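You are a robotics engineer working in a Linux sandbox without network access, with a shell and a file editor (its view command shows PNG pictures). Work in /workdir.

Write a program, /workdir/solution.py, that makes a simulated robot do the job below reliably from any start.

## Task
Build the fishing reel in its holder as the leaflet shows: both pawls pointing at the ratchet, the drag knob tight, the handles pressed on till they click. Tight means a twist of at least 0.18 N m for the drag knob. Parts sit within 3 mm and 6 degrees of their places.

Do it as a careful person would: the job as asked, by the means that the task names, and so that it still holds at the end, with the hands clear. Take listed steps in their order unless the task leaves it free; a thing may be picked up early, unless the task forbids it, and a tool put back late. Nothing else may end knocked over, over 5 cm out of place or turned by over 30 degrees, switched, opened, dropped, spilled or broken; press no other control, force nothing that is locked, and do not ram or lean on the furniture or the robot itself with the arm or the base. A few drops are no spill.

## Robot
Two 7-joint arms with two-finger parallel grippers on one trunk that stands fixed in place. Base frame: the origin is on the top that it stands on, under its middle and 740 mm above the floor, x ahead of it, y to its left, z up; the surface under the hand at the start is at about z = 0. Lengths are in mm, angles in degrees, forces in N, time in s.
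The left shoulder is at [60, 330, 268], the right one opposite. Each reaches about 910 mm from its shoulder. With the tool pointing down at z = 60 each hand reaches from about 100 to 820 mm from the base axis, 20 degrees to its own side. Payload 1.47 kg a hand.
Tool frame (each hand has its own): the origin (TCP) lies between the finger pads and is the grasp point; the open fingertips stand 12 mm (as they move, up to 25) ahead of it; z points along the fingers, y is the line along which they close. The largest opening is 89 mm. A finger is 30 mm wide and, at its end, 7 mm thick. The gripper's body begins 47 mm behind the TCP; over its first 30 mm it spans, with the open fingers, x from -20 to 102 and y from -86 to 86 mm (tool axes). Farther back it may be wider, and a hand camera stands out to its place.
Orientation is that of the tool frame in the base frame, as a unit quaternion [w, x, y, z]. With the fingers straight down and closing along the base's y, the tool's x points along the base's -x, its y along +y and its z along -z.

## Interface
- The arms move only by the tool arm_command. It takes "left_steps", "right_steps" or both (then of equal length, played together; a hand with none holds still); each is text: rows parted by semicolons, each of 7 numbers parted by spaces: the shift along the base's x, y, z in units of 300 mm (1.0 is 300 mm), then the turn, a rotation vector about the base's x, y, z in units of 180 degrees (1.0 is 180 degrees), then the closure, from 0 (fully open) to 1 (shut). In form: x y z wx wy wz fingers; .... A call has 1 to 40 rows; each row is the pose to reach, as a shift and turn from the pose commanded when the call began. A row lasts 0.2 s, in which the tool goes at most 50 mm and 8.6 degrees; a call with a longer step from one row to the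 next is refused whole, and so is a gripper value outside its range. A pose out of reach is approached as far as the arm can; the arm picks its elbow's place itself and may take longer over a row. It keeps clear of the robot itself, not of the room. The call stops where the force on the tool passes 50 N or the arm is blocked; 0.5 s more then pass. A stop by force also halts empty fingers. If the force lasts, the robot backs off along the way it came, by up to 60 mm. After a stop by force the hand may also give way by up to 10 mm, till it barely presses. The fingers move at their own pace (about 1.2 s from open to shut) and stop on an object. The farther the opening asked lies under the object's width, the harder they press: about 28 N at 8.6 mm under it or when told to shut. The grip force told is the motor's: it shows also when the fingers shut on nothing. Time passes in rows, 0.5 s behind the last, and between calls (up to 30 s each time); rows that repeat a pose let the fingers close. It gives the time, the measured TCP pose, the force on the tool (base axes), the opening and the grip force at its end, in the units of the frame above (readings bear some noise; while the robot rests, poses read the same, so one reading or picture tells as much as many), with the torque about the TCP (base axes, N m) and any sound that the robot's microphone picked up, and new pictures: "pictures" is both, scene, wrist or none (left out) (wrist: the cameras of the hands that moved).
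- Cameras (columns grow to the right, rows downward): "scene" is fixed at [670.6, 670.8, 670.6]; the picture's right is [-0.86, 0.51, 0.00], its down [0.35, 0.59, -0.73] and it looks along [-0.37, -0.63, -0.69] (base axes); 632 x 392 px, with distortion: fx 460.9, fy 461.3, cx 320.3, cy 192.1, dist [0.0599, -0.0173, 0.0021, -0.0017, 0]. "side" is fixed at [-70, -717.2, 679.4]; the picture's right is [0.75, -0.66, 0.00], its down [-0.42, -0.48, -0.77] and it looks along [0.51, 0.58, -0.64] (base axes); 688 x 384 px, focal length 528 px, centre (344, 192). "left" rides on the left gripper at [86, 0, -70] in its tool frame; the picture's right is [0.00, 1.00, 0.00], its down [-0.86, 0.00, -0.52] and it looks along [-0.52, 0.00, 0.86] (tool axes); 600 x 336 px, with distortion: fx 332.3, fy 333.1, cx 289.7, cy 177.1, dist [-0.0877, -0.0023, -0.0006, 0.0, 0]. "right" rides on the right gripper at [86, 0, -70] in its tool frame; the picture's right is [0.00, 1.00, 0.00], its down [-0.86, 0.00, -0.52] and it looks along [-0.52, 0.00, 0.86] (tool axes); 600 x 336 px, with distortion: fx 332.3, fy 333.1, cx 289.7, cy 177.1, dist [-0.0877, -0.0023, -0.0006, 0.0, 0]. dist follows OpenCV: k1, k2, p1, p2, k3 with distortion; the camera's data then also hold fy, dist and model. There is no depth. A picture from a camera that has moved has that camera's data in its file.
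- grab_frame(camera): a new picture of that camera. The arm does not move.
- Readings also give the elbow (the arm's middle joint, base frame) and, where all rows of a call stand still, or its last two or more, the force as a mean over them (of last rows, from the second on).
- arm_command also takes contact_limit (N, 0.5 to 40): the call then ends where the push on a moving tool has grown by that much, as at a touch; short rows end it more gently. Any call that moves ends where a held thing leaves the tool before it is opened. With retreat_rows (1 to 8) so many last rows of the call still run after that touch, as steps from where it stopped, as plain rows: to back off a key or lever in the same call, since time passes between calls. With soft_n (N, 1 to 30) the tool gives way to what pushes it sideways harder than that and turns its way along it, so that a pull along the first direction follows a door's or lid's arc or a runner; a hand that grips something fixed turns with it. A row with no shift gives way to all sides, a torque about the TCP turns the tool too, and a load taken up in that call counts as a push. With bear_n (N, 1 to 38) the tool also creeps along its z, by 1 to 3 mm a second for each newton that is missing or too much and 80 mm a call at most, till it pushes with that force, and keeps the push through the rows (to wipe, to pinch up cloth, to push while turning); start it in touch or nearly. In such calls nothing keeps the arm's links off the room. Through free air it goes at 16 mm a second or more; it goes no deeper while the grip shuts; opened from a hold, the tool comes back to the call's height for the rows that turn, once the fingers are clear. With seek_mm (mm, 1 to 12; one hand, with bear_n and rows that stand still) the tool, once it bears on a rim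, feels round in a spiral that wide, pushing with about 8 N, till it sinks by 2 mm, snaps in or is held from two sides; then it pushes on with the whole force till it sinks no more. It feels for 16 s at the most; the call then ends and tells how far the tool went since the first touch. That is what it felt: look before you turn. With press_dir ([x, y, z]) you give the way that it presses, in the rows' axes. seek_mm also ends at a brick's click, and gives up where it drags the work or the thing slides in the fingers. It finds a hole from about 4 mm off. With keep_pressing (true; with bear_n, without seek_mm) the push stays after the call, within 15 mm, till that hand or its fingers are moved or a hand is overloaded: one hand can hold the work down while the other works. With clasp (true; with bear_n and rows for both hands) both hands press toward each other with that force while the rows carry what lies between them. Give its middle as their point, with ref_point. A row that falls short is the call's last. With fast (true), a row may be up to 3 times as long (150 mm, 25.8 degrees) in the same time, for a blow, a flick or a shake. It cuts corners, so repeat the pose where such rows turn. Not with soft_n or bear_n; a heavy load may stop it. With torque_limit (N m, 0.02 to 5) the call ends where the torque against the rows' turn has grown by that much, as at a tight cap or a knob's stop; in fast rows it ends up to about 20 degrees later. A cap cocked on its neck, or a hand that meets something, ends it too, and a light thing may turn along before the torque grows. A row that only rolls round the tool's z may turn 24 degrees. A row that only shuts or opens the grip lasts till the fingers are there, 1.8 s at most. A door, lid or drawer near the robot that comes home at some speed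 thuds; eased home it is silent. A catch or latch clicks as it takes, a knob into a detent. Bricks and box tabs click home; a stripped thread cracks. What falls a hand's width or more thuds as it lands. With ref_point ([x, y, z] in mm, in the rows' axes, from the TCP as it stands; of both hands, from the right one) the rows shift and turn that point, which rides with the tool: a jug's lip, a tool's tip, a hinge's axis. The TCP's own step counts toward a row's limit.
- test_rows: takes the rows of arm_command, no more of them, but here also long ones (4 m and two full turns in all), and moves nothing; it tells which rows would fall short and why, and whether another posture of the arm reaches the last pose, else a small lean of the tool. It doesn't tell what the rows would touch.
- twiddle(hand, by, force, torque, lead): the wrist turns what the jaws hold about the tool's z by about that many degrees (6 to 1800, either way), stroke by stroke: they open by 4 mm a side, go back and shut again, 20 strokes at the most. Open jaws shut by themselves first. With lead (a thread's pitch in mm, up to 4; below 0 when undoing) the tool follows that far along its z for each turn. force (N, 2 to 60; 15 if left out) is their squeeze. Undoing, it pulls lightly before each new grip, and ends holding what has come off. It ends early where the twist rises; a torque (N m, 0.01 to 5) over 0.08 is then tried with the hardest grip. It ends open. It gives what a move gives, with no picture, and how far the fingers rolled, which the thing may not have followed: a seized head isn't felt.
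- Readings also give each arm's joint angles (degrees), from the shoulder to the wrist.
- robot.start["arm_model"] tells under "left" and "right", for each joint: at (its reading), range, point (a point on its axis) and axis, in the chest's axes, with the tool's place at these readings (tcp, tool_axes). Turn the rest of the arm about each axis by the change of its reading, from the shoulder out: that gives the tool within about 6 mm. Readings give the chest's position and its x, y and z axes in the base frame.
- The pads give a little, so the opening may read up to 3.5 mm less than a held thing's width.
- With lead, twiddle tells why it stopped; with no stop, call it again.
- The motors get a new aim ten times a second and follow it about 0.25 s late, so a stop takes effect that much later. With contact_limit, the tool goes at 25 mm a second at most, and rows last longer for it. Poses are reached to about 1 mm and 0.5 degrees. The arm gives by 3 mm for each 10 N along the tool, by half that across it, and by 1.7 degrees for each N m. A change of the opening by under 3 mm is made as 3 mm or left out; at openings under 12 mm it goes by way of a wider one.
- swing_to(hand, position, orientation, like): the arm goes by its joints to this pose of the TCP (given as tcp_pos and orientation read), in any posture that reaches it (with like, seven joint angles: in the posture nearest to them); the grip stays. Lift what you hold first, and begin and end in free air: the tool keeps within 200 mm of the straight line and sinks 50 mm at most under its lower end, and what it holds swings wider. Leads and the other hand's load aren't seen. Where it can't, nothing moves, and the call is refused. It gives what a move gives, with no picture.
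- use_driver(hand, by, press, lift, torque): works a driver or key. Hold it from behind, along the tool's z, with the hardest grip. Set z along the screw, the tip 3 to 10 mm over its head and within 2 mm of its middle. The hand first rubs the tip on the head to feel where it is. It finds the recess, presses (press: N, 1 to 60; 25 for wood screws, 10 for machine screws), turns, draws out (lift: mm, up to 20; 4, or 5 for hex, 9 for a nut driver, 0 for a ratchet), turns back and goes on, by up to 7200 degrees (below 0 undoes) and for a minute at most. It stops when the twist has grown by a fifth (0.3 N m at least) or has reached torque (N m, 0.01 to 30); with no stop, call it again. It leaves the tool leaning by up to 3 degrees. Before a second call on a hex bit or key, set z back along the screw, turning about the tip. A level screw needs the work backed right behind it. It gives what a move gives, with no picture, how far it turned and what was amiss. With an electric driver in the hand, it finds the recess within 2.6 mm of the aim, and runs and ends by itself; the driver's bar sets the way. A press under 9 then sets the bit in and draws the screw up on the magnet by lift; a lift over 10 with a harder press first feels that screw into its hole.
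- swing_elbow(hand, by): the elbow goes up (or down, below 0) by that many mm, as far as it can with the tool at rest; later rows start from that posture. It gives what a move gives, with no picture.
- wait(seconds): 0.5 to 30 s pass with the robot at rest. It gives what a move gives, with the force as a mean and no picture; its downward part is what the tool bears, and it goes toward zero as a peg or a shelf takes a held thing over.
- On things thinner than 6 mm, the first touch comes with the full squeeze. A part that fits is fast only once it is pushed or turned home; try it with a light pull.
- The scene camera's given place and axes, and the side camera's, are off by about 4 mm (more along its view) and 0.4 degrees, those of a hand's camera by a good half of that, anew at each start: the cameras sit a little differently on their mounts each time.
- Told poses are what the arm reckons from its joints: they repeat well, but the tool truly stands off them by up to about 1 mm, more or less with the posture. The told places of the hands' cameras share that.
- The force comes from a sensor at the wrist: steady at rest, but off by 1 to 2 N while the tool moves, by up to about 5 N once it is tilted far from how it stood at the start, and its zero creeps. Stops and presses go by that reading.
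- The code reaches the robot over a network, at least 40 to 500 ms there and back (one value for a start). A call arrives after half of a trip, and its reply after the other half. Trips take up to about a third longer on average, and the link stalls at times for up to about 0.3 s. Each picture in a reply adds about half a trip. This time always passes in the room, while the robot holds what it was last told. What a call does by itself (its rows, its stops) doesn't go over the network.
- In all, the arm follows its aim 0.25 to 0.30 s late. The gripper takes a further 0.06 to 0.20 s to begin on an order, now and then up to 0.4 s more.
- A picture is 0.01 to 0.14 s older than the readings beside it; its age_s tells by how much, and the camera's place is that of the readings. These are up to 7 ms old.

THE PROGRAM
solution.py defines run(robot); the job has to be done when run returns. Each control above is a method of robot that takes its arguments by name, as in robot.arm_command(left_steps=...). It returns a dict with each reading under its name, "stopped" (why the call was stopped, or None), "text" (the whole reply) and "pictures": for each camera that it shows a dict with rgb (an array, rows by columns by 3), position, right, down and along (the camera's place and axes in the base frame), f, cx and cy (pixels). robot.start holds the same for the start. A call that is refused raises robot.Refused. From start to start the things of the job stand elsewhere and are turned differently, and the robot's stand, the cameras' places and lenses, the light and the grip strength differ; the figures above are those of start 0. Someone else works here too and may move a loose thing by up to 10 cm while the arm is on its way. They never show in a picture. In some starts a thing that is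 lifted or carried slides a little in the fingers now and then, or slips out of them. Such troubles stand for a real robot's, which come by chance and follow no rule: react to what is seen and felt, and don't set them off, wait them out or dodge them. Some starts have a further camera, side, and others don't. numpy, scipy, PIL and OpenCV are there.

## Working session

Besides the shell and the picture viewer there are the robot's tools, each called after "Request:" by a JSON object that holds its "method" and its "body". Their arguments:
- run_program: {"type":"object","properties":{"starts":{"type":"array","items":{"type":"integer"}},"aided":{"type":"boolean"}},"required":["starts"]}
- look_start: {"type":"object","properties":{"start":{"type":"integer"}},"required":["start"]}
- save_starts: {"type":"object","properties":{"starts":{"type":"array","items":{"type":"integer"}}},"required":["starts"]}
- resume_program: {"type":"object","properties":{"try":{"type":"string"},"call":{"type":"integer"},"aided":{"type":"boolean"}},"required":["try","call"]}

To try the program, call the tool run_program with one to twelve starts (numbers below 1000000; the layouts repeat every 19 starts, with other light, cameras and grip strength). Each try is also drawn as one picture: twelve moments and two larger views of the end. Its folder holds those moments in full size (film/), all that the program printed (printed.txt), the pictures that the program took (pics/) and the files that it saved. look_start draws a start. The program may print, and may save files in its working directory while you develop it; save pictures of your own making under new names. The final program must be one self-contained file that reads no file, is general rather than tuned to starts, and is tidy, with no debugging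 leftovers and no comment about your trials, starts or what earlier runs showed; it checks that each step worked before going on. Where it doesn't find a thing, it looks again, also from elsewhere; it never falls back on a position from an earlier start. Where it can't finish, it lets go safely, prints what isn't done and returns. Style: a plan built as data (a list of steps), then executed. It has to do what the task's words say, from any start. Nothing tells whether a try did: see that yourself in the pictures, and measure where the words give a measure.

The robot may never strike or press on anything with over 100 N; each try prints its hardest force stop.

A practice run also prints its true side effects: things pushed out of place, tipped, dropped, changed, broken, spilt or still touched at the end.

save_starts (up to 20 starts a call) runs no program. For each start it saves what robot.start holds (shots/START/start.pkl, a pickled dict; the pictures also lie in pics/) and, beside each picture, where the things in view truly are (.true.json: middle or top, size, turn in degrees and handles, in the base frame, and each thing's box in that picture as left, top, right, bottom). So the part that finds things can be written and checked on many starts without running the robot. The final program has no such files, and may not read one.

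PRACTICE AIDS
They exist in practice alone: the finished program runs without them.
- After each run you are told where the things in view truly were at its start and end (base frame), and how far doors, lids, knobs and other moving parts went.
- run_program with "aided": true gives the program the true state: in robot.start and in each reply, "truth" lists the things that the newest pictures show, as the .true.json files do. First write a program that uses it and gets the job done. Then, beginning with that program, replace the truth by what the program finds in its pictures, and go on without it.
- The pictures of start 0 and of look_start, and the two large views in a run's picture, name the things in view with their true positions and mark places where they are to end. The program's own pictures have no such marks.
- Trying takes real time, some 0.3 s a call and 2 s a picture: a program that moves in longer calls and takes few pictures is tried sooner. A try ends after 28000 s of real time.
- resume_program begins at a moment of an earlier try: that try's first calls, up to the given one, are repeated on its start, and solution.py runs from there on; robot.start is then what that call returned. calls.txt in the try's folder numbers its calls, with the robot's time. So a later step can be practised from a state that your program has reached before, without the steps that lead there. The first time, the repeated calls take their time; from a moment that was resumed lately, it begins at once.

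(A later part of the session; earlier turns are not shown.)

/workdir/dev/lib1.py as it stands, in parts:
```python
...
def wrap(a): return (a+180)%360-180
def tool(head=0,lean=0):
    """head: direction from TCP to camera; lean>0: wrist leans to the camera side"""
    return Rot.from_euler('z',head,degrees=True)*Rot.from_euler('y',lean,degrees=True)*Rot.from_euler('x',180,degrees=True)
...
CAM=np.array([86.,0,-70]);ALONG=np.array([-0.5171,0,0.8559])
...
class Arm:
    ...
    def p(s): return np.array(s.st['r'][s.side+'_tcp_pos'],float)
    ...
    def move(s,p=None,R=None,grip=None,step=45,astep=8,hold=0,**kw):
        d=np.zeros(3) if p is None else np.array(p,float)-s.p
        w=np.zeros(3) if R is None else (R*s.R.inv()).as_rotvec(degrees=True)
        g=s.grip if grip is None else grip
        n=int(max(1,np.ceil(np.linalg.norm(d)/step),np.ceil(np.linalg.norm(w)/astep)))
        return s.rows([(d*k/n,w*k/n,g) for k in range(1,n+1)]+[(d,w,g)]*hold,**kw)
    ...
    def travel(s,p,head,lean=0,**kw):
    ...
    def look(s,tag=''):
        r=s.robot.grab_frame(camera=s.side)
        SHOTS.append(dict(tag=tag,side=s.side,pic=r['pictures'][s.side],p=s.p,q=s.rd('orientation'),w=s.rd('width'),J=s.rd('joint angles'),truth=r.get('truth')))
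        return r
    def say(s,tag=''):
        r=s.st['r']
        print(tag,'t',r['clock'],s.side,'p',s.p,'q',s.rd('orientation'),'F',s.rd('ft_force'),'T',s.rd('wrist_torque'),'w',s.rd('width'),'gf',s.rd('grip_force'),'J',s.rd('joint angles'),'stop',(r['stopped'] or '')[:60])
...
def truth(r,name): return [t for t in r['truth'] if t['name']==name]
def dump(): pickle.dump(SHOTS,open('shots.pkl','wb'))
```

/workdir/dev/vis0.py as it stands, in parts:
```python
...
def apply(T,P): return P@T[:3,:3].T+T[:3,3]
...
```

```bash
cd /workdir && cat dev/e1.py; cat dev/geo4.py; cat dev/mont.py; ls shots/0 shots/0/pics; cat shots/0/pics/*scene*.true.json | head -c 5000
```

```text
def run(robot):
    st={'r':robot.start}
    L=Arm(robot,'left',st);A=Arm(robot,'right',st)
    T=robot.start
    L.travel([340,400,300],100)
    for a in (0,-70,-140,70,140):
        view(A,[370,-10,12],230,a,0,'holder')
    def pos(r,nm,d):
        t=truth(r,nm)
        return min([x['centre'] for x in t],key=lambda c:np.linalg.norm(np.array(c)-d)) if t else d
    for nm,t,d in (('reel spool',[358,-285,25],180),('drag knob',[475,-219,8],135),('reel handle',[373,-391,8],135)):
        r=view(A,t,d+60,140,0,'x');t=pos(r,nm,t)
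        for a,l in ((140,-31),(140,0),(70,0),(0,0),(-70,0),(-140,0)):
            view(A,t,d,a,l,nm)
        A.travel([t[0],t[1],150],A.azim(t))
    A.travel([400,-400,250],180-30)
    for a in (0,-70,-140,70,140):
        view(L,[370,-10,12],230,a,0,'holderL')
    for nm,t,d in (('brass ratchet',[372,184,7],130),):
        r=view(L,t,d+60,140,0,'x');t=pos(r,nm,t)
        for a,l in ((140,-31),(140,0),(70,0),(0,0),(-70,0),(-140,0)):
            view(L,t,d,a,l,nm)
    # look at the other hand
    L.travel([400,150,200],0)
    A.travel([400,-120,200],0)
    L.travel([400,170,230],90,50)
    for h in (0,90,-90):
        A.travel([400,-120,200],h); L.look('hand')
        if h==90:
            A.move(grip=0.85);L.look('hand')
    A.travel([400,-120,200],0); L.look('hand')
    for g in (0,0.5,0.65,0.8,1):
        A.move(grip=g,hold=2); A.look('fingers')
    dump()
exec(open('dev/geo3.py').read().split('M={}')[0])
M=pickle.load(open('dev/M.pkl','rb'))
for nm,pics in (('3R',P(S3,'holder')),('3L',P(S3,'holderL'))):
    p=dict(par,x=375.2,y=-49.6);p.update({'m%d'%i:M[nm][i] for i in range(6)})
    sig={k:3 for k in par};sig['z0']=.01
    q,V,th=bundle(pics,holder,p,sig,reaches=(3,2,2,1.5,1.5))
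def knob(q):
    A=np.linspace(0,2*np.pi,32,endpoint=False)
    r=np.tile([q['r0'],q['r1'],q['r2'],q['r1']],8)
    return [(Shape(prisms=[(np.c_[r*np.cos(A),r*np.sin(A)],q['z0'],q['h'])],rings=[(0,0,q['hr'],q['h'])],step=1),place(q))]
def spool(q):
    return [(Shape(lathes=[(0,0,[(q['R'],q['z0']),(q['R'],q['z1'])]),(0,0,[(q['R'],q['f0']),(q['R'],q['f1'])]),(0,0,[(q['hub'],q['f1']),(q['hub'],q['h'])])]+[(s*q['px'],0,[(q['pr'],q['f1']),(q['pr'],q['pz']),(q['per'],q['ph'])]) for s in (1,-1)],
      rings=[(0,0,q['hr'],q['h'])]+[(q['oR']*np.cos(a),q['oR']*np.sin(a),q['or'],q['f1']) for a in np.radians(np.arange(30,390,60))],step=1.5),place(q))]
def ratchet(q):
    A=np.linspace(0,2*np.pi,40,endpoint=False);r=np.tile([q['r0'],q['r1']],20)
    return [(Shape(lathes=[(0,0,[(q['hub'],q['gz']),(q['hub'],q['h'])])],prisms=[(np.c_[r*np.cos(A),r*np.sin(A)],q['z0'],q['gz'])],rings=[(0,0,q['hr'],q['h'])],step=1),place(q))]
def handle(q):
    T=pose([q['x'],q['y'],q['z']],rotv([0,0,q['yaw']])@rotv([0,q['tilt'],0]))@pose([0,0,-13])
    return [(Shape(lathes=[(0,0,[(q['r0'],0),(q['r1'],q['z1']),(q['r2'],q['z2']),(q['r3'],q['h'])])],rings=[(0,0,q['hr'],0)],step=1),T)]
def pawl(q):
    return [(Shape(lathes=[(0,0,[(q['r'],q['z0']),(q['r'],q['h'])])],prisms=[([(5,-q['w0']),(q['L'],-q['w1']),(q['L'],q['w1']),(5,q['w0'])],q['z0'],q['nh'])],rings=[(0,0,q['hr'],q['h'])],step=.8),place(q))]
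def board(q):
    return [(Shape(prisms=[(box(-q['a'],q['a'],-q['b'],q['b']),0,q['h'])],rings=[(s*q['px'],0,q['pr'],q['ph']) for s in (1,-1)],step=2),place(q)),
      (Shape(lathes=[(0,0,[(q['cr'],q['c0']),(q['cr'],q['c1'])])],rings=[(0,0,q['ch'],q['c1'])],step=1),place(q)@pose([-q['px'],0,0])),
      (Shape(lathes=[(0,0,[(q['br'],q['b0']),(q['br'],q['b1'])])],rings=[(0,0,q['bh'],q['b1'])],step=1),place(q)@pose([q['px'],0,0]))]
ims=[]
def go(pics,b,par,m,n=3,sc=5,**fix):
    print(b.__name__);sig={k:1.5 for k in par};sig.update(x=3,y=3,yaw=10);sig.update(fix)
    q,V,th=bundle(pics,b,par,sig,mount=m,reaches=(5,4,3,2,2))
    q,V,th=bundle(pics,b,q,sig,mount=m,reaches=(2,2,1.5,1.5),viewsig=.2,verbose=1)
    ims.extend(draw(v,th,scale=sc) for v in V[:n])
go(P(S3,'drag knob'),knob,dict(x=475,y=-219,yaw=-41,r0=16,r1=15,r2=13.5,z0=0,h=16,hr=4),M['3R'],4)
go(P(S3,'brass ratchet'),ratchet,dict(x=372,y=184,yaw=-113,r0=16,r1=13.5,z0=0,h=13,hr=5.5,hub=11,gz=6),M['3L'],4)
go(P(S4,'pawl'),pawl,dict(x=386.2,y=227.2,yaw=45,r=7,z0=0,h=12,hr=2.8,L=15,w0=4,w1=1,nh=6),M['4L'],4,6)
go(P(S4,'handle'),handle,dict(x=462,y=-407,z=8,yaw=100,tilt=88,r0=7.5,r1=7.5,z1=12,r2=8.5,z2=22,r3=6,h=26,hr=3),M['4R'],4,h=.1)
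mont(ims,4,'dev/a.png');ims=[]
go(P(S3,'reel spool'),spool,dict(x=358,y=-285,yaw=-112,R=51,z0=0,z1=3,f0=22,f1=25,hub=12,h=37,hr=5.5,px=41,pr=2.5,pz=35,per=2,ph=37,oR=29,**{'or':6}),M['3R'],4,3)
go(P(S4,'board'),board,dict(x=474,y=161,yaw=-116,a=65,b=28,h=10,px=35,pr=3.5,ph=24,cr=18,c0=20,c1=25,ch=5.5,br=13,b0=20,b1=24,bh=5.3),M['4L'],2,2.5)
mont(ims,3,'dev/b.png')
import sys,cv2,numpy as np
def mont(files,cols,out,scale=1.0,labels=None):
    ims=[cv2.imread(f) if isinstance(f,str) else f for f in files]
    ims=[cv2.resize(i,None,fx=scale,fy=scale,interpolation=cv2.INTER_CUBIC if scale>1 else cv2.INTER_AREA) if scale!=1 else i.copy() for i in ims]
    h=max(i.shape[0] for i in ims);w=max(i.shape[1] for i in ims)
    rows=(len(ims)+cols-1)//cols
    o=np.zeros((rows*h,cols*w,3),np.uint8)
    for k,i in enumerate(ims):
        l=labels[k] if labels else (files[k][-28:] if isinstance(files[k],str) else str(k))
        cv2.putText(i,l,(3,12),0,0.42,(0,0,0),3);cv2.putText(i,l,(3,12),0,0.42,(0,255,255),1)
        o[k//cols*h:k//cols*h+i.shape[0],k%cols*w:k%cols*w+i.shape[1]]=i
    cv2.imwrite(out,o)
if __name__=='__main__':
    mont(sys.argv[4:],int(sys.argv[1]),sys.argv[3],float(sys.argv[2]))
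shots/0:
pics
start.pkl

shots/0/pics:
000_left.json
000_left.png
000_left.true.json
000_right.json
000_right.png
000_right.true.json
000_scene.json
000_scene.png
000_scene.true.json
000_side.json
000_side.png
000_side.true.json
{"time_s": 0.0, "things": [{"name": "reel frame", "centre": [275.0, 171.0, 37.0], "size": [110.0, 138.0, 73.0], "yaw": 59.0, "tilt": 0, "foot_top_z": [0.0, 73.0], "box": [330, 191, 401, 240]}, {"name": "brass ratchet", "centre": [462.0, 346.0, 7.0], "size": [32.0, 32.0, 13.0], "yaw": -123.0, "tilt": 0, "foot_top_z": [0.0, 13.0], "box": [321, 322, 341, 343]}, {"name": "steel pawl", "centre": [369.0, 306.0, 6.0], "size": [22.0, 14.0, 12.0], "yaw": 28.0, "tilt": 0, "foot_top_z": [0.0, 12.0], "box": [361, 280, 370, 294]}, {"name": "steel pawl", "centre": [421.0, 236.0, 6.0], "size": [22.0, 14.0, 12.0], "yaw": -69.0, "tilt": 0, "foot_top_z": [0.0, 12.0], "box": [313, 267, 324, 277]}, {"name": "cork washer", "centre": [497.0, 206.0, 23.0], "size": [36.0, 36.0, 5.0], "yaw": -63.0, "tilt": 0, "foot_top_z": [20.0, 25.0], "box": [260, 262, 282, 281]}, {"name": "reel spool", "centre": [215.0, -217.0, 19.0], "size": [102.0, 102.0, 37.0], "yaw": -46.0, "tilt": 0, "foot_top_z": [0.0, 37.0], "box": [276, 96, 317, 127]}, {"name": "brass washer", "centre": [528.0, 143.0, 22.0], "size": [26.0, 26.0, 4.0], "yaw": -63.0, "tilt": 0, "foot_top_z": [20.0, 24.0], "box": [232, 249, 247, 261]}, {"name": "drag knob", "centre": [420.0, -219.0, 8.0], "size": [32.0, 32.0, 16.0], "yaw": -32.0, "tilt": 0, "foot_top_z": [0.0, 16.0], "box": [213, 131, 228, 142]}, {"name": "reel handle", "centre": [271.0, -356.0, 8.0], "size": [17.0, 17.0, 26.0], "yaw": -37.0, "tilt": 88, "foot_top_z": [-1.0, 17.0], "box": [247, 90, 259, 96]}, {"name": "reel handle", "centre": [519.0, -404.0, 8.0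], "size": [17.0, 17.0, 26.0], "yaw": -73.0, "tilt": 88, "foot_top_z": [-1.0, 17.0], "box": [150, 107, 161, 116]}, {"name": "fishing reel leaflet", "centre": [667.0, -141.0, 133.0], "size": [420.0, 193.0, 265.0], "yaw": -91.0, "tilt": 0, "foot_top_z": [0.0, 265.0], "box": [22, 40, 201, 293]}, {"name": "peg board", "centre": [512.0, 174.0, 12.0], "size": [130.0, 56.0, 24.0], "yaw": -63.0, "tilt": 0, "foot_top_z": [0.0, 24.0], "box": [218, 243, 295, 298]}]}
```

View /workdir/start0/pics/000_scene.png

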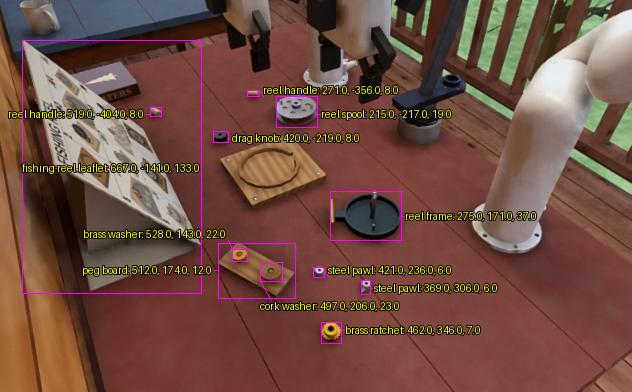

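```bash
cd /workdir && cat dev/geo3.py dev/geo2.py dev/geo1.py; ls runs/007_start3 runs/007_start3/pics | head -80; python -c "
import pickle
d=pickle.load(open('shots/0/start.pkl','rb'))
for k,v in d.items():
    if k not in('pictures','text'): print(k,v)
print(d['text'])
print({k:(v if k!='rgb' else 0) for k,v in d['pictures']['left'].items()})
"
```

```text
import sys,pickle;sys.path.insert(0,'dev')
from vis0 import *
from mont import mont
S4=pickle.load(open('runs/006_start4/shots.pkl','rb'));S3=pickle.load(open('runs/007_start3/shots.pkl','rb'))
def P(S,t): return [s['pic'] for s in S if s['tag']==t]
def holder(q):
    A=np.radians(np.linspace(-q['g'],q['g'],17))
    poly=[(q['ro']*np.cos(a),q['ro']*np.sin(a)) for a in A]+[(q['ri']*np.cos(a),q['ri']*np.sin(a)) for a in A[::-1]]
    sh=Shape(prisms=[(box(q['x0'],q['x1'],-q['w'],q['w']),q['z0'],q['h']),(poly,q['h'],q['zr'])],rings=[(x,y,q['sr'],q['sz']) for x in (q['x0']+q['si'],q['x1']-q['si']) for y in (q['w']-q['si'],q['si']-q['w'])],step=3)
    return [(sh,place(q))]
par=dict(x=374.5,y=-49.6,yaw=0.4,x0=-94.2,x1=79.3,w=84.3,h=14,z0=0,sr=4.3,sz=16,si=12.5,ri=59.6,ro=66.8,zr=23,g=169)
M={}
for nm,pics,xy in (('4R',P(S4,'holder'),(374.5,-49.6)),('3R',P(S3,'holder'),(392,-5)),('3L',P(S3,'holderL'),(392,-5))):
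    best=None
    if nm=='3R':
        v=View(pics[0]);im=v.ortho((380,0),14,150,1);cv2.imwrite('dev/c.png',im[...,::-1])
        m=(im[...,1].astype(int)>im[...,0]*0.62)&(im[...,2]<im[...,1]*0.8);n,l,st,ce=cv2.connectedComponentsWithStats(m.astype(np.uint8));k=1+st[1:,4].argmax()
        X0=(380+st[k,0]+st[k,2]/2-150+7.4,150-st[k,1]-st[k,3]/2);print(X0)
    if nm[0]=='3': xy=X0
    q,V,th=bundle(pics,holder,dict(par,x=xy[0],y=xy[1]),dict(x=9,y=9,yaw=3),reaches=(10,8,6,4,3,2,2,1.5,1.5))
    M[nm]=[q['m%d'%i] for i in range(6)]
M['4L']=[0.55,0.75,-1.5,0.03,0.05,0.17]
pickle.dump(M,open('dev/M.pkl','wb'))
import sys,pickle;sys.path.insert(0,'dev')
from vis0 import *
from mont import mont
S=pickle.load(open('runs/007_start3/shots.pkl','rb'))
H=[s for s in S if s['tag']=='hand']
ims=[]
for s in (H[0],H[1],H[2]):
    v=View(s['pic']);res=0.4
    X,Z=np.meshgrid(np.arange(-125,125,res),np.arange(150,-40,-res))
    uv=v.project(np.stack([400+X,-120+0*X,200+Z],-1)).astype(np.float32)
    im=cv2.remap(v.rgb,uv[...,0],uv[...,1],cv2.INTER_CUBIC)[...,::-1].copy()
    im=(255*(im/255.)**0.6).astype(np.uint8)
    for t in range(-120,121,20):
        k=int((t+125)/res);cv2.line(im,(k,0),(k,999),(0,255,0),1);cv2.putText(im,str(t),(k+2,470),0,.35,(0,0,255))
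    for t in range(-20,141,20):
        k=int((150-t)/res);cv2.line(im,(0,k),(999,k),(0,255,0),1);cv2.putText(im,str(t),(2,k-2),0,.35,(0,0,255))
    ims.append(im)
mont(ims,3,'dev/a.png')
import sys,pickle;sys.path.insert(0,'dev')
from vis0 import *
from mont import mont
S=pickle.load(open('runs/006_start4/shots.pkl','rb'))
def holder(q):
    A=np.radians(np.linspace(-q['g'],q['g'],17))
    poly=[(q['ro']*np.cos(a),q['ro']*np.sin(a)) for a in A]+[(q['ri']*np.cos(a),q['ri']*np.sin(a)) for a in A[::-1]]
    sh=Shape(prisms=[(box(q['x0'],q['x1'],-q['w'],q['w']),q['z0'],q['h']),(poly,q['h'],q['zr'])],rings=[(x,y,q['sr'],q['sz']) for x in (q['x0']+q['si'],q['x1']-q['si']) for y in (q['w']-q['si'],q['si']-q['w'])],step=3)
    return [(sh,place(q))]
par=dict(x=374.5,y=-49.6,yaw=0.4,x0=-94,x1=79,w=84,h=14,z0=0,sr=4.5,sz=14.5,si=12,ri=58,ro=66,zr=23,g=169,m0=1.1,m1=1,m2=1.3,m3=0,m4=.18,m5=0)
sig={k:3 for k in par if k[0]!='m'};sig['z0']=0.01
pics=[s['pic'] for s in S if s['tag']=='holder']
q,V,th=bundle(pics,holder,par,sig,reaches=(4,3,2,2,1.5,1.5))
q,V,th=bundle(pics,holder,q,sig,viewsig=0.3,reaches=(2,1.5,1.5),verbose=2,mount=None)
ims=[draw(v,th,scale=1.5) for v in V[::2][:2]]
MR=[q['m%d'%i] for i in range(6)]
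def frame(q):
    sh=Shape(lathes=[(0,0,[(q['r'],0),(q['r'],q['fl'])]),(0,0,[(q['sr'],q['fl']),(q['sr'],q['sz']),(q['tr'],q['sz']+.01),(q['tr'],q['tz']),(q['er'],q['h'])])]+[(s*q['px'],0,[(q['pr'],q['fl']),(q['pr'],q['pz']),(q['per'],q['ph'])]) for s in (1,-1)],
      prisms=[(box(-q['nw'],q['nw'],-q['f0'],-55),0,q['nh']),(box(-q['fw'],q['fw'],-q['f1'],-q['f0']),0,q['fh']),
       ([(q['r']*np.cos(a),q['r']*np.sin(a)) for a in np.linspace(0,6.28,49)]+[(q['ri']*np.cos(a),q['ri']*np.sin(a)) for a in np.linspace(6.28,0,25)],q['fl'],q['rh'])],step=1.5)
    return [(sh,place(q))]
par=dict(x=260,y=139.5,yaw=-39,r=55,ri=52,fl=4,rh=14,sr=5,sz=60,tr=4,tz=71,er=3,h=73,px=32,pr=2.2,pz=16,per=1.5,ph=18,nw=8,nh=10,f0=76,f1=83,fw=32,fh=18)
sig={k:2 for k in par};sig['r']=0.2
pics=[s['pic'] for s in S if s['tag']=='frame']
q,V,th=bundle(pics,frame,par,sig,reaches=(8,6,4,3,2,2,1.5,1.5))
q,V,th=bundle(pics,frame,q,sig,viewsig=0.3,reaches=(2,1.5,1.5),verbose=2,mount=None)
ims+=[draw(v,th,scale=3) for v in V[:4]]
mont(ims,2,'dev/a.png')
runs/007_start3:
calls.txt
film
film.png
pics
printed.txt
shots.pkl
solution.py

runs/007_start3/pics:
000_left.json
000_left.png
000_right.json
000_right.png
000_scene.json
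000_scene.png
000_side.json
000_side.png
005_right.json
005_right.png
008_right.json
008_right.png
010_right.json
010_right.png
014_right.json
014_right.png
017_right.json
017_right.png
019_right.json
019_right.png
021_right.json
021_right.png
024_right.json
024_right.png
026_right.json
026_right.png
029_right.json
029_right.png
031_right.json
031_right.png
034_right.json
034_right.png
038_right.json
038_right.png
040_right.json
040_right.png
042_right.json
042_right.png
045_right.json
045_right.png
047_right.json
047_right.png
050_right.json
050_right.png
052_right.json
052_right.png
056_right.json
056_right.png
059_right.json
059_right.png
061_right.json
061_right.png
063_right.json
063_right.png
066_right.json
066_right.png
068_right.json
068_right.png
071_right.json
071_right.png
078_left.json
078_left.png
080_left.json
080_left.png
082_left.json
082_left.png
086_left.json
086_left.png
088_left.json
088_left.png
stopped None
clock 0.0
left_tcp_pos [340.4, 192.8, 342.9]
left_orientation [0.0, 0.001, 1.0, 0.001]
left_ft_force [0.0, 0.0, 0.0]
left_wrist_torque [0.0, 0.0, 0.0]
left_width 88.8
left_grip_force 0.0
left_joint angles [62.7, -37.0, -25.4, 126.9, -15.1, 87.4, -137.4]
left_elbow [17.0, 463.0, 531.0]
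right_tcp_pos [388.5, -49.3, 288.6]
right_orientation [0.0, 0.001, 1.0, 0.0]
right_ft_force [0.0, 0.0, 0.0]
right_wrist_torque [0.0, 0.0, 0.0]
right_width 88.8
right_grip_force 0.1
right_joint angles [37.2, -9.0, 3.1, 116.7, 0.5, 72.3, -139.9]
right_elbow [62.9, -324.0, 565.9]
chest position [-0.1, 0.0, 267.9]
chest axes [[1.0, -0.0004, 0.0], [0.0004, 1.0, 0.0], [0.0, 0.0, 1.0]]
arm_model {'left': {'at': [62.68, -36.99, -25.39, 126.94, -15.06, 87.43, -137.45], 'range': [[-175.0, 175.0], [-116.0, 118.0], [-175.0, 175.0], [-3.0, 181.0], [-175.0, 175.0], [-95.0, 178.0], [-175.0, 175.0]], 'point': [[60.0, 330.0, 0.0], [60.0, 330.0, 0.0], [-20.9, 486.6, 234.1], [16.5, 463.3, 262.6], [284.3, 244.1, 321.8], [284.3, 244.1, 321.8], [340.3, 192.8, 224.8]], 'axis': [[0.0, 0.0, -1.0], [0.8884, 0.459, 0.0], [0.2762, -0.5346, -0.7987], [0.6455, 0.7189, -0.258], [-0.7351, 0.6764, 0.0455], [0.6772, 0.7358, 0.0017], [-0.0007, -0.0016, 1.0]], 'slides': [False, False, False, False, False, False, False], 'tcp': [340.4, 193.0, 75.0], 'tool_axes': [[-1.0, 0.0012, -0.0007], [0.0012, 1.0, 0.0016], [0.0007, 0.0016, -1.0]]}, 'right': {'at': [37.22, -8.96, 3.06, 116.66, 0.53, 72.3, -139.89], 'range': [[-175.0, 175.0], [-116.0, 118.0], [-175.0, 175.0], [-3.0, 181.0], [-175.0, 175.0], [-95.0, 178.0], [-175.0, 175.0]], 'point': [[60.0, -330.0, 0.0], [60.0, -330.0, 0.0], [23.6, -357.6, 289.5], [63.2, -324.1, 297.6], [330.4, -98.2, 267.3], [330.4, -98.2, 267.3], [388.5, -49.3, 170.2]], 'axis': [[0.0, 0.0, 1.0], [-0.6048, 0.7964, 0.0], [-0.1241, -0.0942, 0.9878], [-0.646, 0.7633, -0.0083], [0.7288, 0.6135, -0.3042], [-0.6438, 0.7652, 0.0005], [-0.0005, 0.0003, -1.0]], 'slides': [False, False, False, False, False, False, False], 'tcp': [388.4, -49.2, 20.4], 'tool_axes': [[-1.0, 0.0005, 0.0005], [0.0005,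 1.0, 0.0003], [-0.0005, 0.0003, -1.0]]}}
clock: 0.0
left_tcp_pos: [340.4, 192.8, 342.9]
left_orientation: [0.0, 0.001, 1.0, 0.001]
left_ft_force: [0.0, 0.0, 0.0]
left_wrist_torque: [0.0, 0.0, 0.0]
left_width: 88.8
left_grip_force: 0.0
left_joint angles: [62.7, -37.0, -25.4, 126.9, -15.1, 87.4, -137.4]
left_elbow: [17.0, 463.0, 531.0]
right_tcp_pos: [388.5, -49.3, 288.6]
right_orientation: [0.0, 0.001, 1.0, 0.0]
right_ft_force: [0.0, 0.0, 0.0]
right_wrist_torque: [0.0, 0.0, 0.0]
right_width: 88.8
right_grip_force: 0.1
right_joint angles: [37.2, -9.0, 3.1, 116.7, 0.5, 72.3, -139.9]
right_elbow: [62.9, -324.0, 565.9]
chest position: [-0.1, 0.0, 267.9]
chest axes: [[1.0, -0.0004, 0.0], [0.0004, 1.0, 0.0], [0.0, 0.0, 1.0]]
{'position': array([254. , 193.3, 413.1]), 'right': array([0.0022, 1.    , 0.0025]), 'down': array([ 0.8554, -0.0032,  0.518 ]), 'along': array([ 0.518 ,  0.001 , -0.8554]), 'f': 332.3, 'cx': 289.7, 'cy': 177.1, 'fy': 333.1, 'dist': array([-0.0877, -0.0023, -0.0006,  0.    ,  0.    ]), 'model': 'radial', 'age_s': 0.023, 'rgb': 0}
```

```bash
cd /workdir && cat > dev/e2.py <<'EOF'
def cl(w): return float(np.clip(1-w/88.9,0,1))
def tip(w): return 12.3+55*np.sqrt(1-((w/2-9)/55)**2)-42.04
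H=np.array([375.,-50.]);HZ=15
def u(a): return np.array([np.cos(np.radians(a)),np.sin(np.radians(a))])
def find(A,nm,near,head):
    R=tool(head,0);p=np.array(near,float)-R.apply(CAM+ALONG*200)
    A.travel(p,head);r=A.look('find '+nm)
    t=min(truth(r,nm),key=lambda t:np.linalg.norm(np.array(t['centre'])-near));print(t);return t
def pick(A,xy,ztip,w,head,op=16):
    z=ztip+tip(w)
    A.move(grip=cl(w+op));A.travel([*xy,z+40],head);A.move([*xy,z],contact_limit=5);A.say('down')
    A.move(grip=1,hold=1);A.say('grip');A.look('gripped')
    A.move([*xy,170]);A.say('lifted');A.look('held')
def put(A,xy,zseat,ztop,ztip,w,head,bear=8):
    off=ztip+tip(w)
    A.travel([*xy,170],head);A.move([*xy,ztop+off+8],hold=1);A.say('above');A.look('above')
    r=A.move([*xy,zseat+off-3],contact_limit=3);A.say('desc');print('   bottom at',A.p[2]-off,'seat',zseat)
    for i in range(2):
        if A.p[2]-off>zseat+1.5:
            r=A.move(hold=1,bear_n=bear,seek_mm=4);A.say('seek');print(r['text'][-400:]);print('   bottom at',A.p[2]-off)
            r=A.move(A.p+[0,0,zseat+off-3-A.p[2]],contact_limit=3);A.say('desc');print('   bottom at',A.p[2]-off,'seat',zseat)
def release(A,w,op=8):
    A.move(grip=cl(w+op),hold=1);A.say('open');p=A.p;A.move([p[0],p[1],170]);r=A.look('after');print([(t['name'],t['centre'],t['yaw'],t['tilt']) for t in r['truth']])
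def run(robot):
    st={'r':robot.start}
    L=Arm(robot,'left',st);A=Arm(robot,'right',st)
    try:
        A.travel([330,-450,250],-24+100)
        t=find(L,'reel frame',[275,171,37],40)
        pick(L,np.array(t['centre'][:2])+14*u(t['yaw']+90),35,10,40)
        put(L,H,HZ,24,35,10,40+(-90-t['yaw']));release(L,10,20)
        t=find(L,'brass ratchet',[462,346,7],0)
        pick(L,t['centre'][:2],7,22,0);put(L,H,HZ+4,HZ+73,7,22,0);release(L,22)
        for near,s in (([369,306,6],1),([421,236,6],-1)):
            t=find(L,'steel pawl',near,0)
            nose=-90*s;k=min((0,180),key=lambda k:abs(wrap(t['yaw']+k+5))+abs(wrap(nose+k+50)))
            pick(L,np.array(t['centre'][:2])-4*u(t['yaw']),6,14,t['yaw']+k);put(L,H+[0,32.5*s],HZ+4,HZ+18,6,14,nose+k);release(L,14,5)
        t=find(L,'cork washer',[497,206,23],27)
        pick(L,t['centre'][:2],19.5,36,27);put(L,H,HZ+17,HZ+73,-.5,36,-90);release(L,36)
        L.travel([330,400,250],0)
        t=find(A,'reel spool',[215,-217,19],44)
        pick(A,t['centre'][:2],26.5,24,t['yaw']+90);put(A,H,HZ+22,HZ+73,26.5,24,0);release(A,24)
        A.travel([330,-450,250],-24)
        t=find(L,'brass washer',[528,143,22],27)
        pick(L,t['centre'][:2],19,26,27);put(L,H,HZ+57,HZ+73,-1,26,-90);release(L,26)
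        L.travel([330,400,250],0)
        t=find(A,'drag knob',[420,-219,8],0)
        pick(A,t['centre'][:2],5,30,t['yaw']+45)
        off=5+tip(30);A.travel([*H,170],40);A.move([*H,HZ+73+off+8],hold=1);A.look('above')
        A.move([*H,HZ+61+off-3],contact_limit=3);A.say('knob');print('   bottom at',A.p[2]-off)
    finally: dump()
EOF
cat dev/lib1.py dev/e2.py > solution.py
```

```text
(no output)
```

Request:
{"method": "run_program", "body": {"starts": [0], "aided": true}}

```text
start 0: the program ran to its end; ended at 240 s after 139 calls; force stops 0; side effects: reel knob is still touched; picture: runs/008_start0/film.png
truly, at the start (base frame, mm): reel frame middle [275.0, 171.0, 37.0], turned 59.0 degrees; brass ratchet middle [462.0, 346.0, 7.0], turned -123.0 degrees; steel pawl middle [369.0, 306.0, 6.0], turned 28.0 degrees; steel pawl middle [421.0, 236.0, 6.0], turned -69.0 degrees; cork washer middle [497.0, 206.0, 23.0], turned -63.0 degrees; reel spool middle [215.0, -217.0, 19.0], turned -46.0 degrees; brass washer middle [528.0, 143.0, 22.0], turned -63.0 degrees; drag knob middle [420.0, -219.0, 8.0], turned -32.0 degrees; reel handle middle [271.0, -356.0, 8.0], turned -37.0 degrees; reel handle middle [519.0, -404.0, 8.0], turned -73.0 degrees; fishing reel leaflet middle [667.0, -141.0, 133.0], turned -91.0 degrees; peg board middle [512.0, 174.0, 12.0], turned -63.0 degrees
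truly, at the end (base frame, mm): reel frame middle [361.0, -51.0, 53.0], turned -89.0 degrees; brass ratchet middle [375.0, -51.0, 27.0], turned -119.0 degrees; steel pawl middle [374.0, -22.0, 26.0], turned -93.0 degrees; steel pawl middle [376.0, -79.0, 26.0], turned 90.0 degrees; cork washer middle [375.0, -51.0, 36.0], turned 179.0 degrees; reel spool middle [375.0, -51.0, 57.0], turned -92.0 degrees; brass washer middle [375.0, -51.0, 75.0], turned -179.0 degrees; drag knob middle [375.0, -50.0, 97.0], turned -5.0 degrees; reel handle middle [271.0, -356.0, 8.0], turned -37.0 degrees; reel handle middle [519.0, -404.0, 8.0], turned -73.0 degrees; peg board middle [512.0, 174.0, 12.0], turned -63.0 degrees; fishing reel leaflet middle [667.0, -141.0, 133.0], turned -91.0 degrees; fishing bobber middle [665.0, 510.0, 15.0], turned -90.0 degrees
r is
44.1, 94.7, 45.4]
right_elbow: [-72.9, -551.9, 415.1]
left joints allow a turn about the tool's z of: [170.0, -210.0]
the left tool went since the first touch: [-3.5, 0.8, 0.0]
chest position: [-0.1, 0.0, 267.9]
chest axes: [[1.0, 0.0, 0.0], [0.0, 1.0, 0.0], [0.0, 0.0, 1.0]]
stopped in row 2 (left hand): it sank and bears again, or is held from two sides; the commanded pose is now the measured one
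   bottom at 73.48564739239009
desc t 219.1 left p [372.  -50.   97.5] q [0.002, -0.705, 0.709, -0.01] F [0.6, -0.3, 0.3] T [-0.01, 0.02, 0.0] w 26.0 gf 27.4 J [19.6, 16.1, 32.0, 123.0, -13.0, 42.8, -30.2] stop stopped in row 1 (left hand): the force on the tool changed 
   bottom at 73.3856473923901 seat 72
open t 220.5 left p [372.  -50.   97.5] q [0.002, -0.705, 0.709, -0.01] F [0.2, -0.1, 0.1] T [0.02, 0.02, 0.01] w 33.5 gf 0.1 J [19.6, 16.1, 32.0, 123.0, -13.0, 42.8, -30.2] stop 
[('reel frame', [360.0, -50.0, 53.0], -88.0, 0), ('brass ratchet', [374.0, -50.0, 27.0], -119.0, 0), ('steel pawl', [372.0, -21.0, 26.0], -91.0, 0), ('steel pawl', [375.0, -78.0, 26.0], 89.0, 0), ('cork washer', [374.0, -50.0, 36.0], 179.0, 0), ('reel spool', [374.0, -50.0, 57.0], -91.0, 0), ('brass washer', [373.0, -50.0, 75.0], 179.0, 0), ('drag knob', [420.0, -219.0, 8.0], -32.0, 0), ('reel handle', [271.0, -356.0, 8.0], -37.0, 88), ('reel handle', [519.0, -404.0, 8.0], -73.0, 88), ('peg board', [512.0, 174.0, 12.0], -63.0, 0), ('fishing reel leaflet', [667.0, -141.0, 133.0], -91.0, 0), ('book', [646.0, -582.0, 17.0], 11.0, 90)]
{'name': 'drag knob', 'centre': [420.0, -219.0, 8.0], 'size': [32.0, 32.0, 16.0], 'yaw': -32.0, 'tilt': 0, 'foot_top_z': [0.0, 16.0]}
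down t 232.4 right p [ 420.8 -218.8   30.6] q [0.001, 0.994, 0.112, -0.004] F [0.7, -0.2, 0.3] T [0.02, 0.1, 0.01] w 45.6 gf 0.1 J [112.9, -46.9, -99.3, 142.2, -65.2, 52.7, 49.8] stop 
grip t 234.0 right p [ 420.8 -218.8   30.6] q [0.001, 0.994, 0.112, -0.004] F [0.7, -0.3, 0.6] T [0.01, 0.09, 0.0] w 30.8 gf 28.5 J [112.9, -46.9, -99.2, 142.2, -65.2, 52.7, 49.8] stop 
lifted t 235.6 right p [ 419.2 -218.8  170.1] q [0.0, 0.994, 0.112, -0.004] F [0.7, 0.2, 0.3] T [-0.03, 0.1, -0.01] w 30.8 gf 27.9 J [97.5, -48.3, -70.1, 137.2, -47.4, 71.9, 42.2] stop 
knob t 239.8 right p [375.6 -49.8 118.7] q [0.0, 0.939, 0.343, 0.002] F [0.5, -0.1, 0.9] T [-0.01, 0.06, 0.01] w 30.8 gf 27.8 J [135.1, -40.9, -87.8, 132.8, -49.0, 60.2, 37.5] stop stopped in row 1 (right hand): the force on the tool changed
   bottom at 88.76825226865341
```

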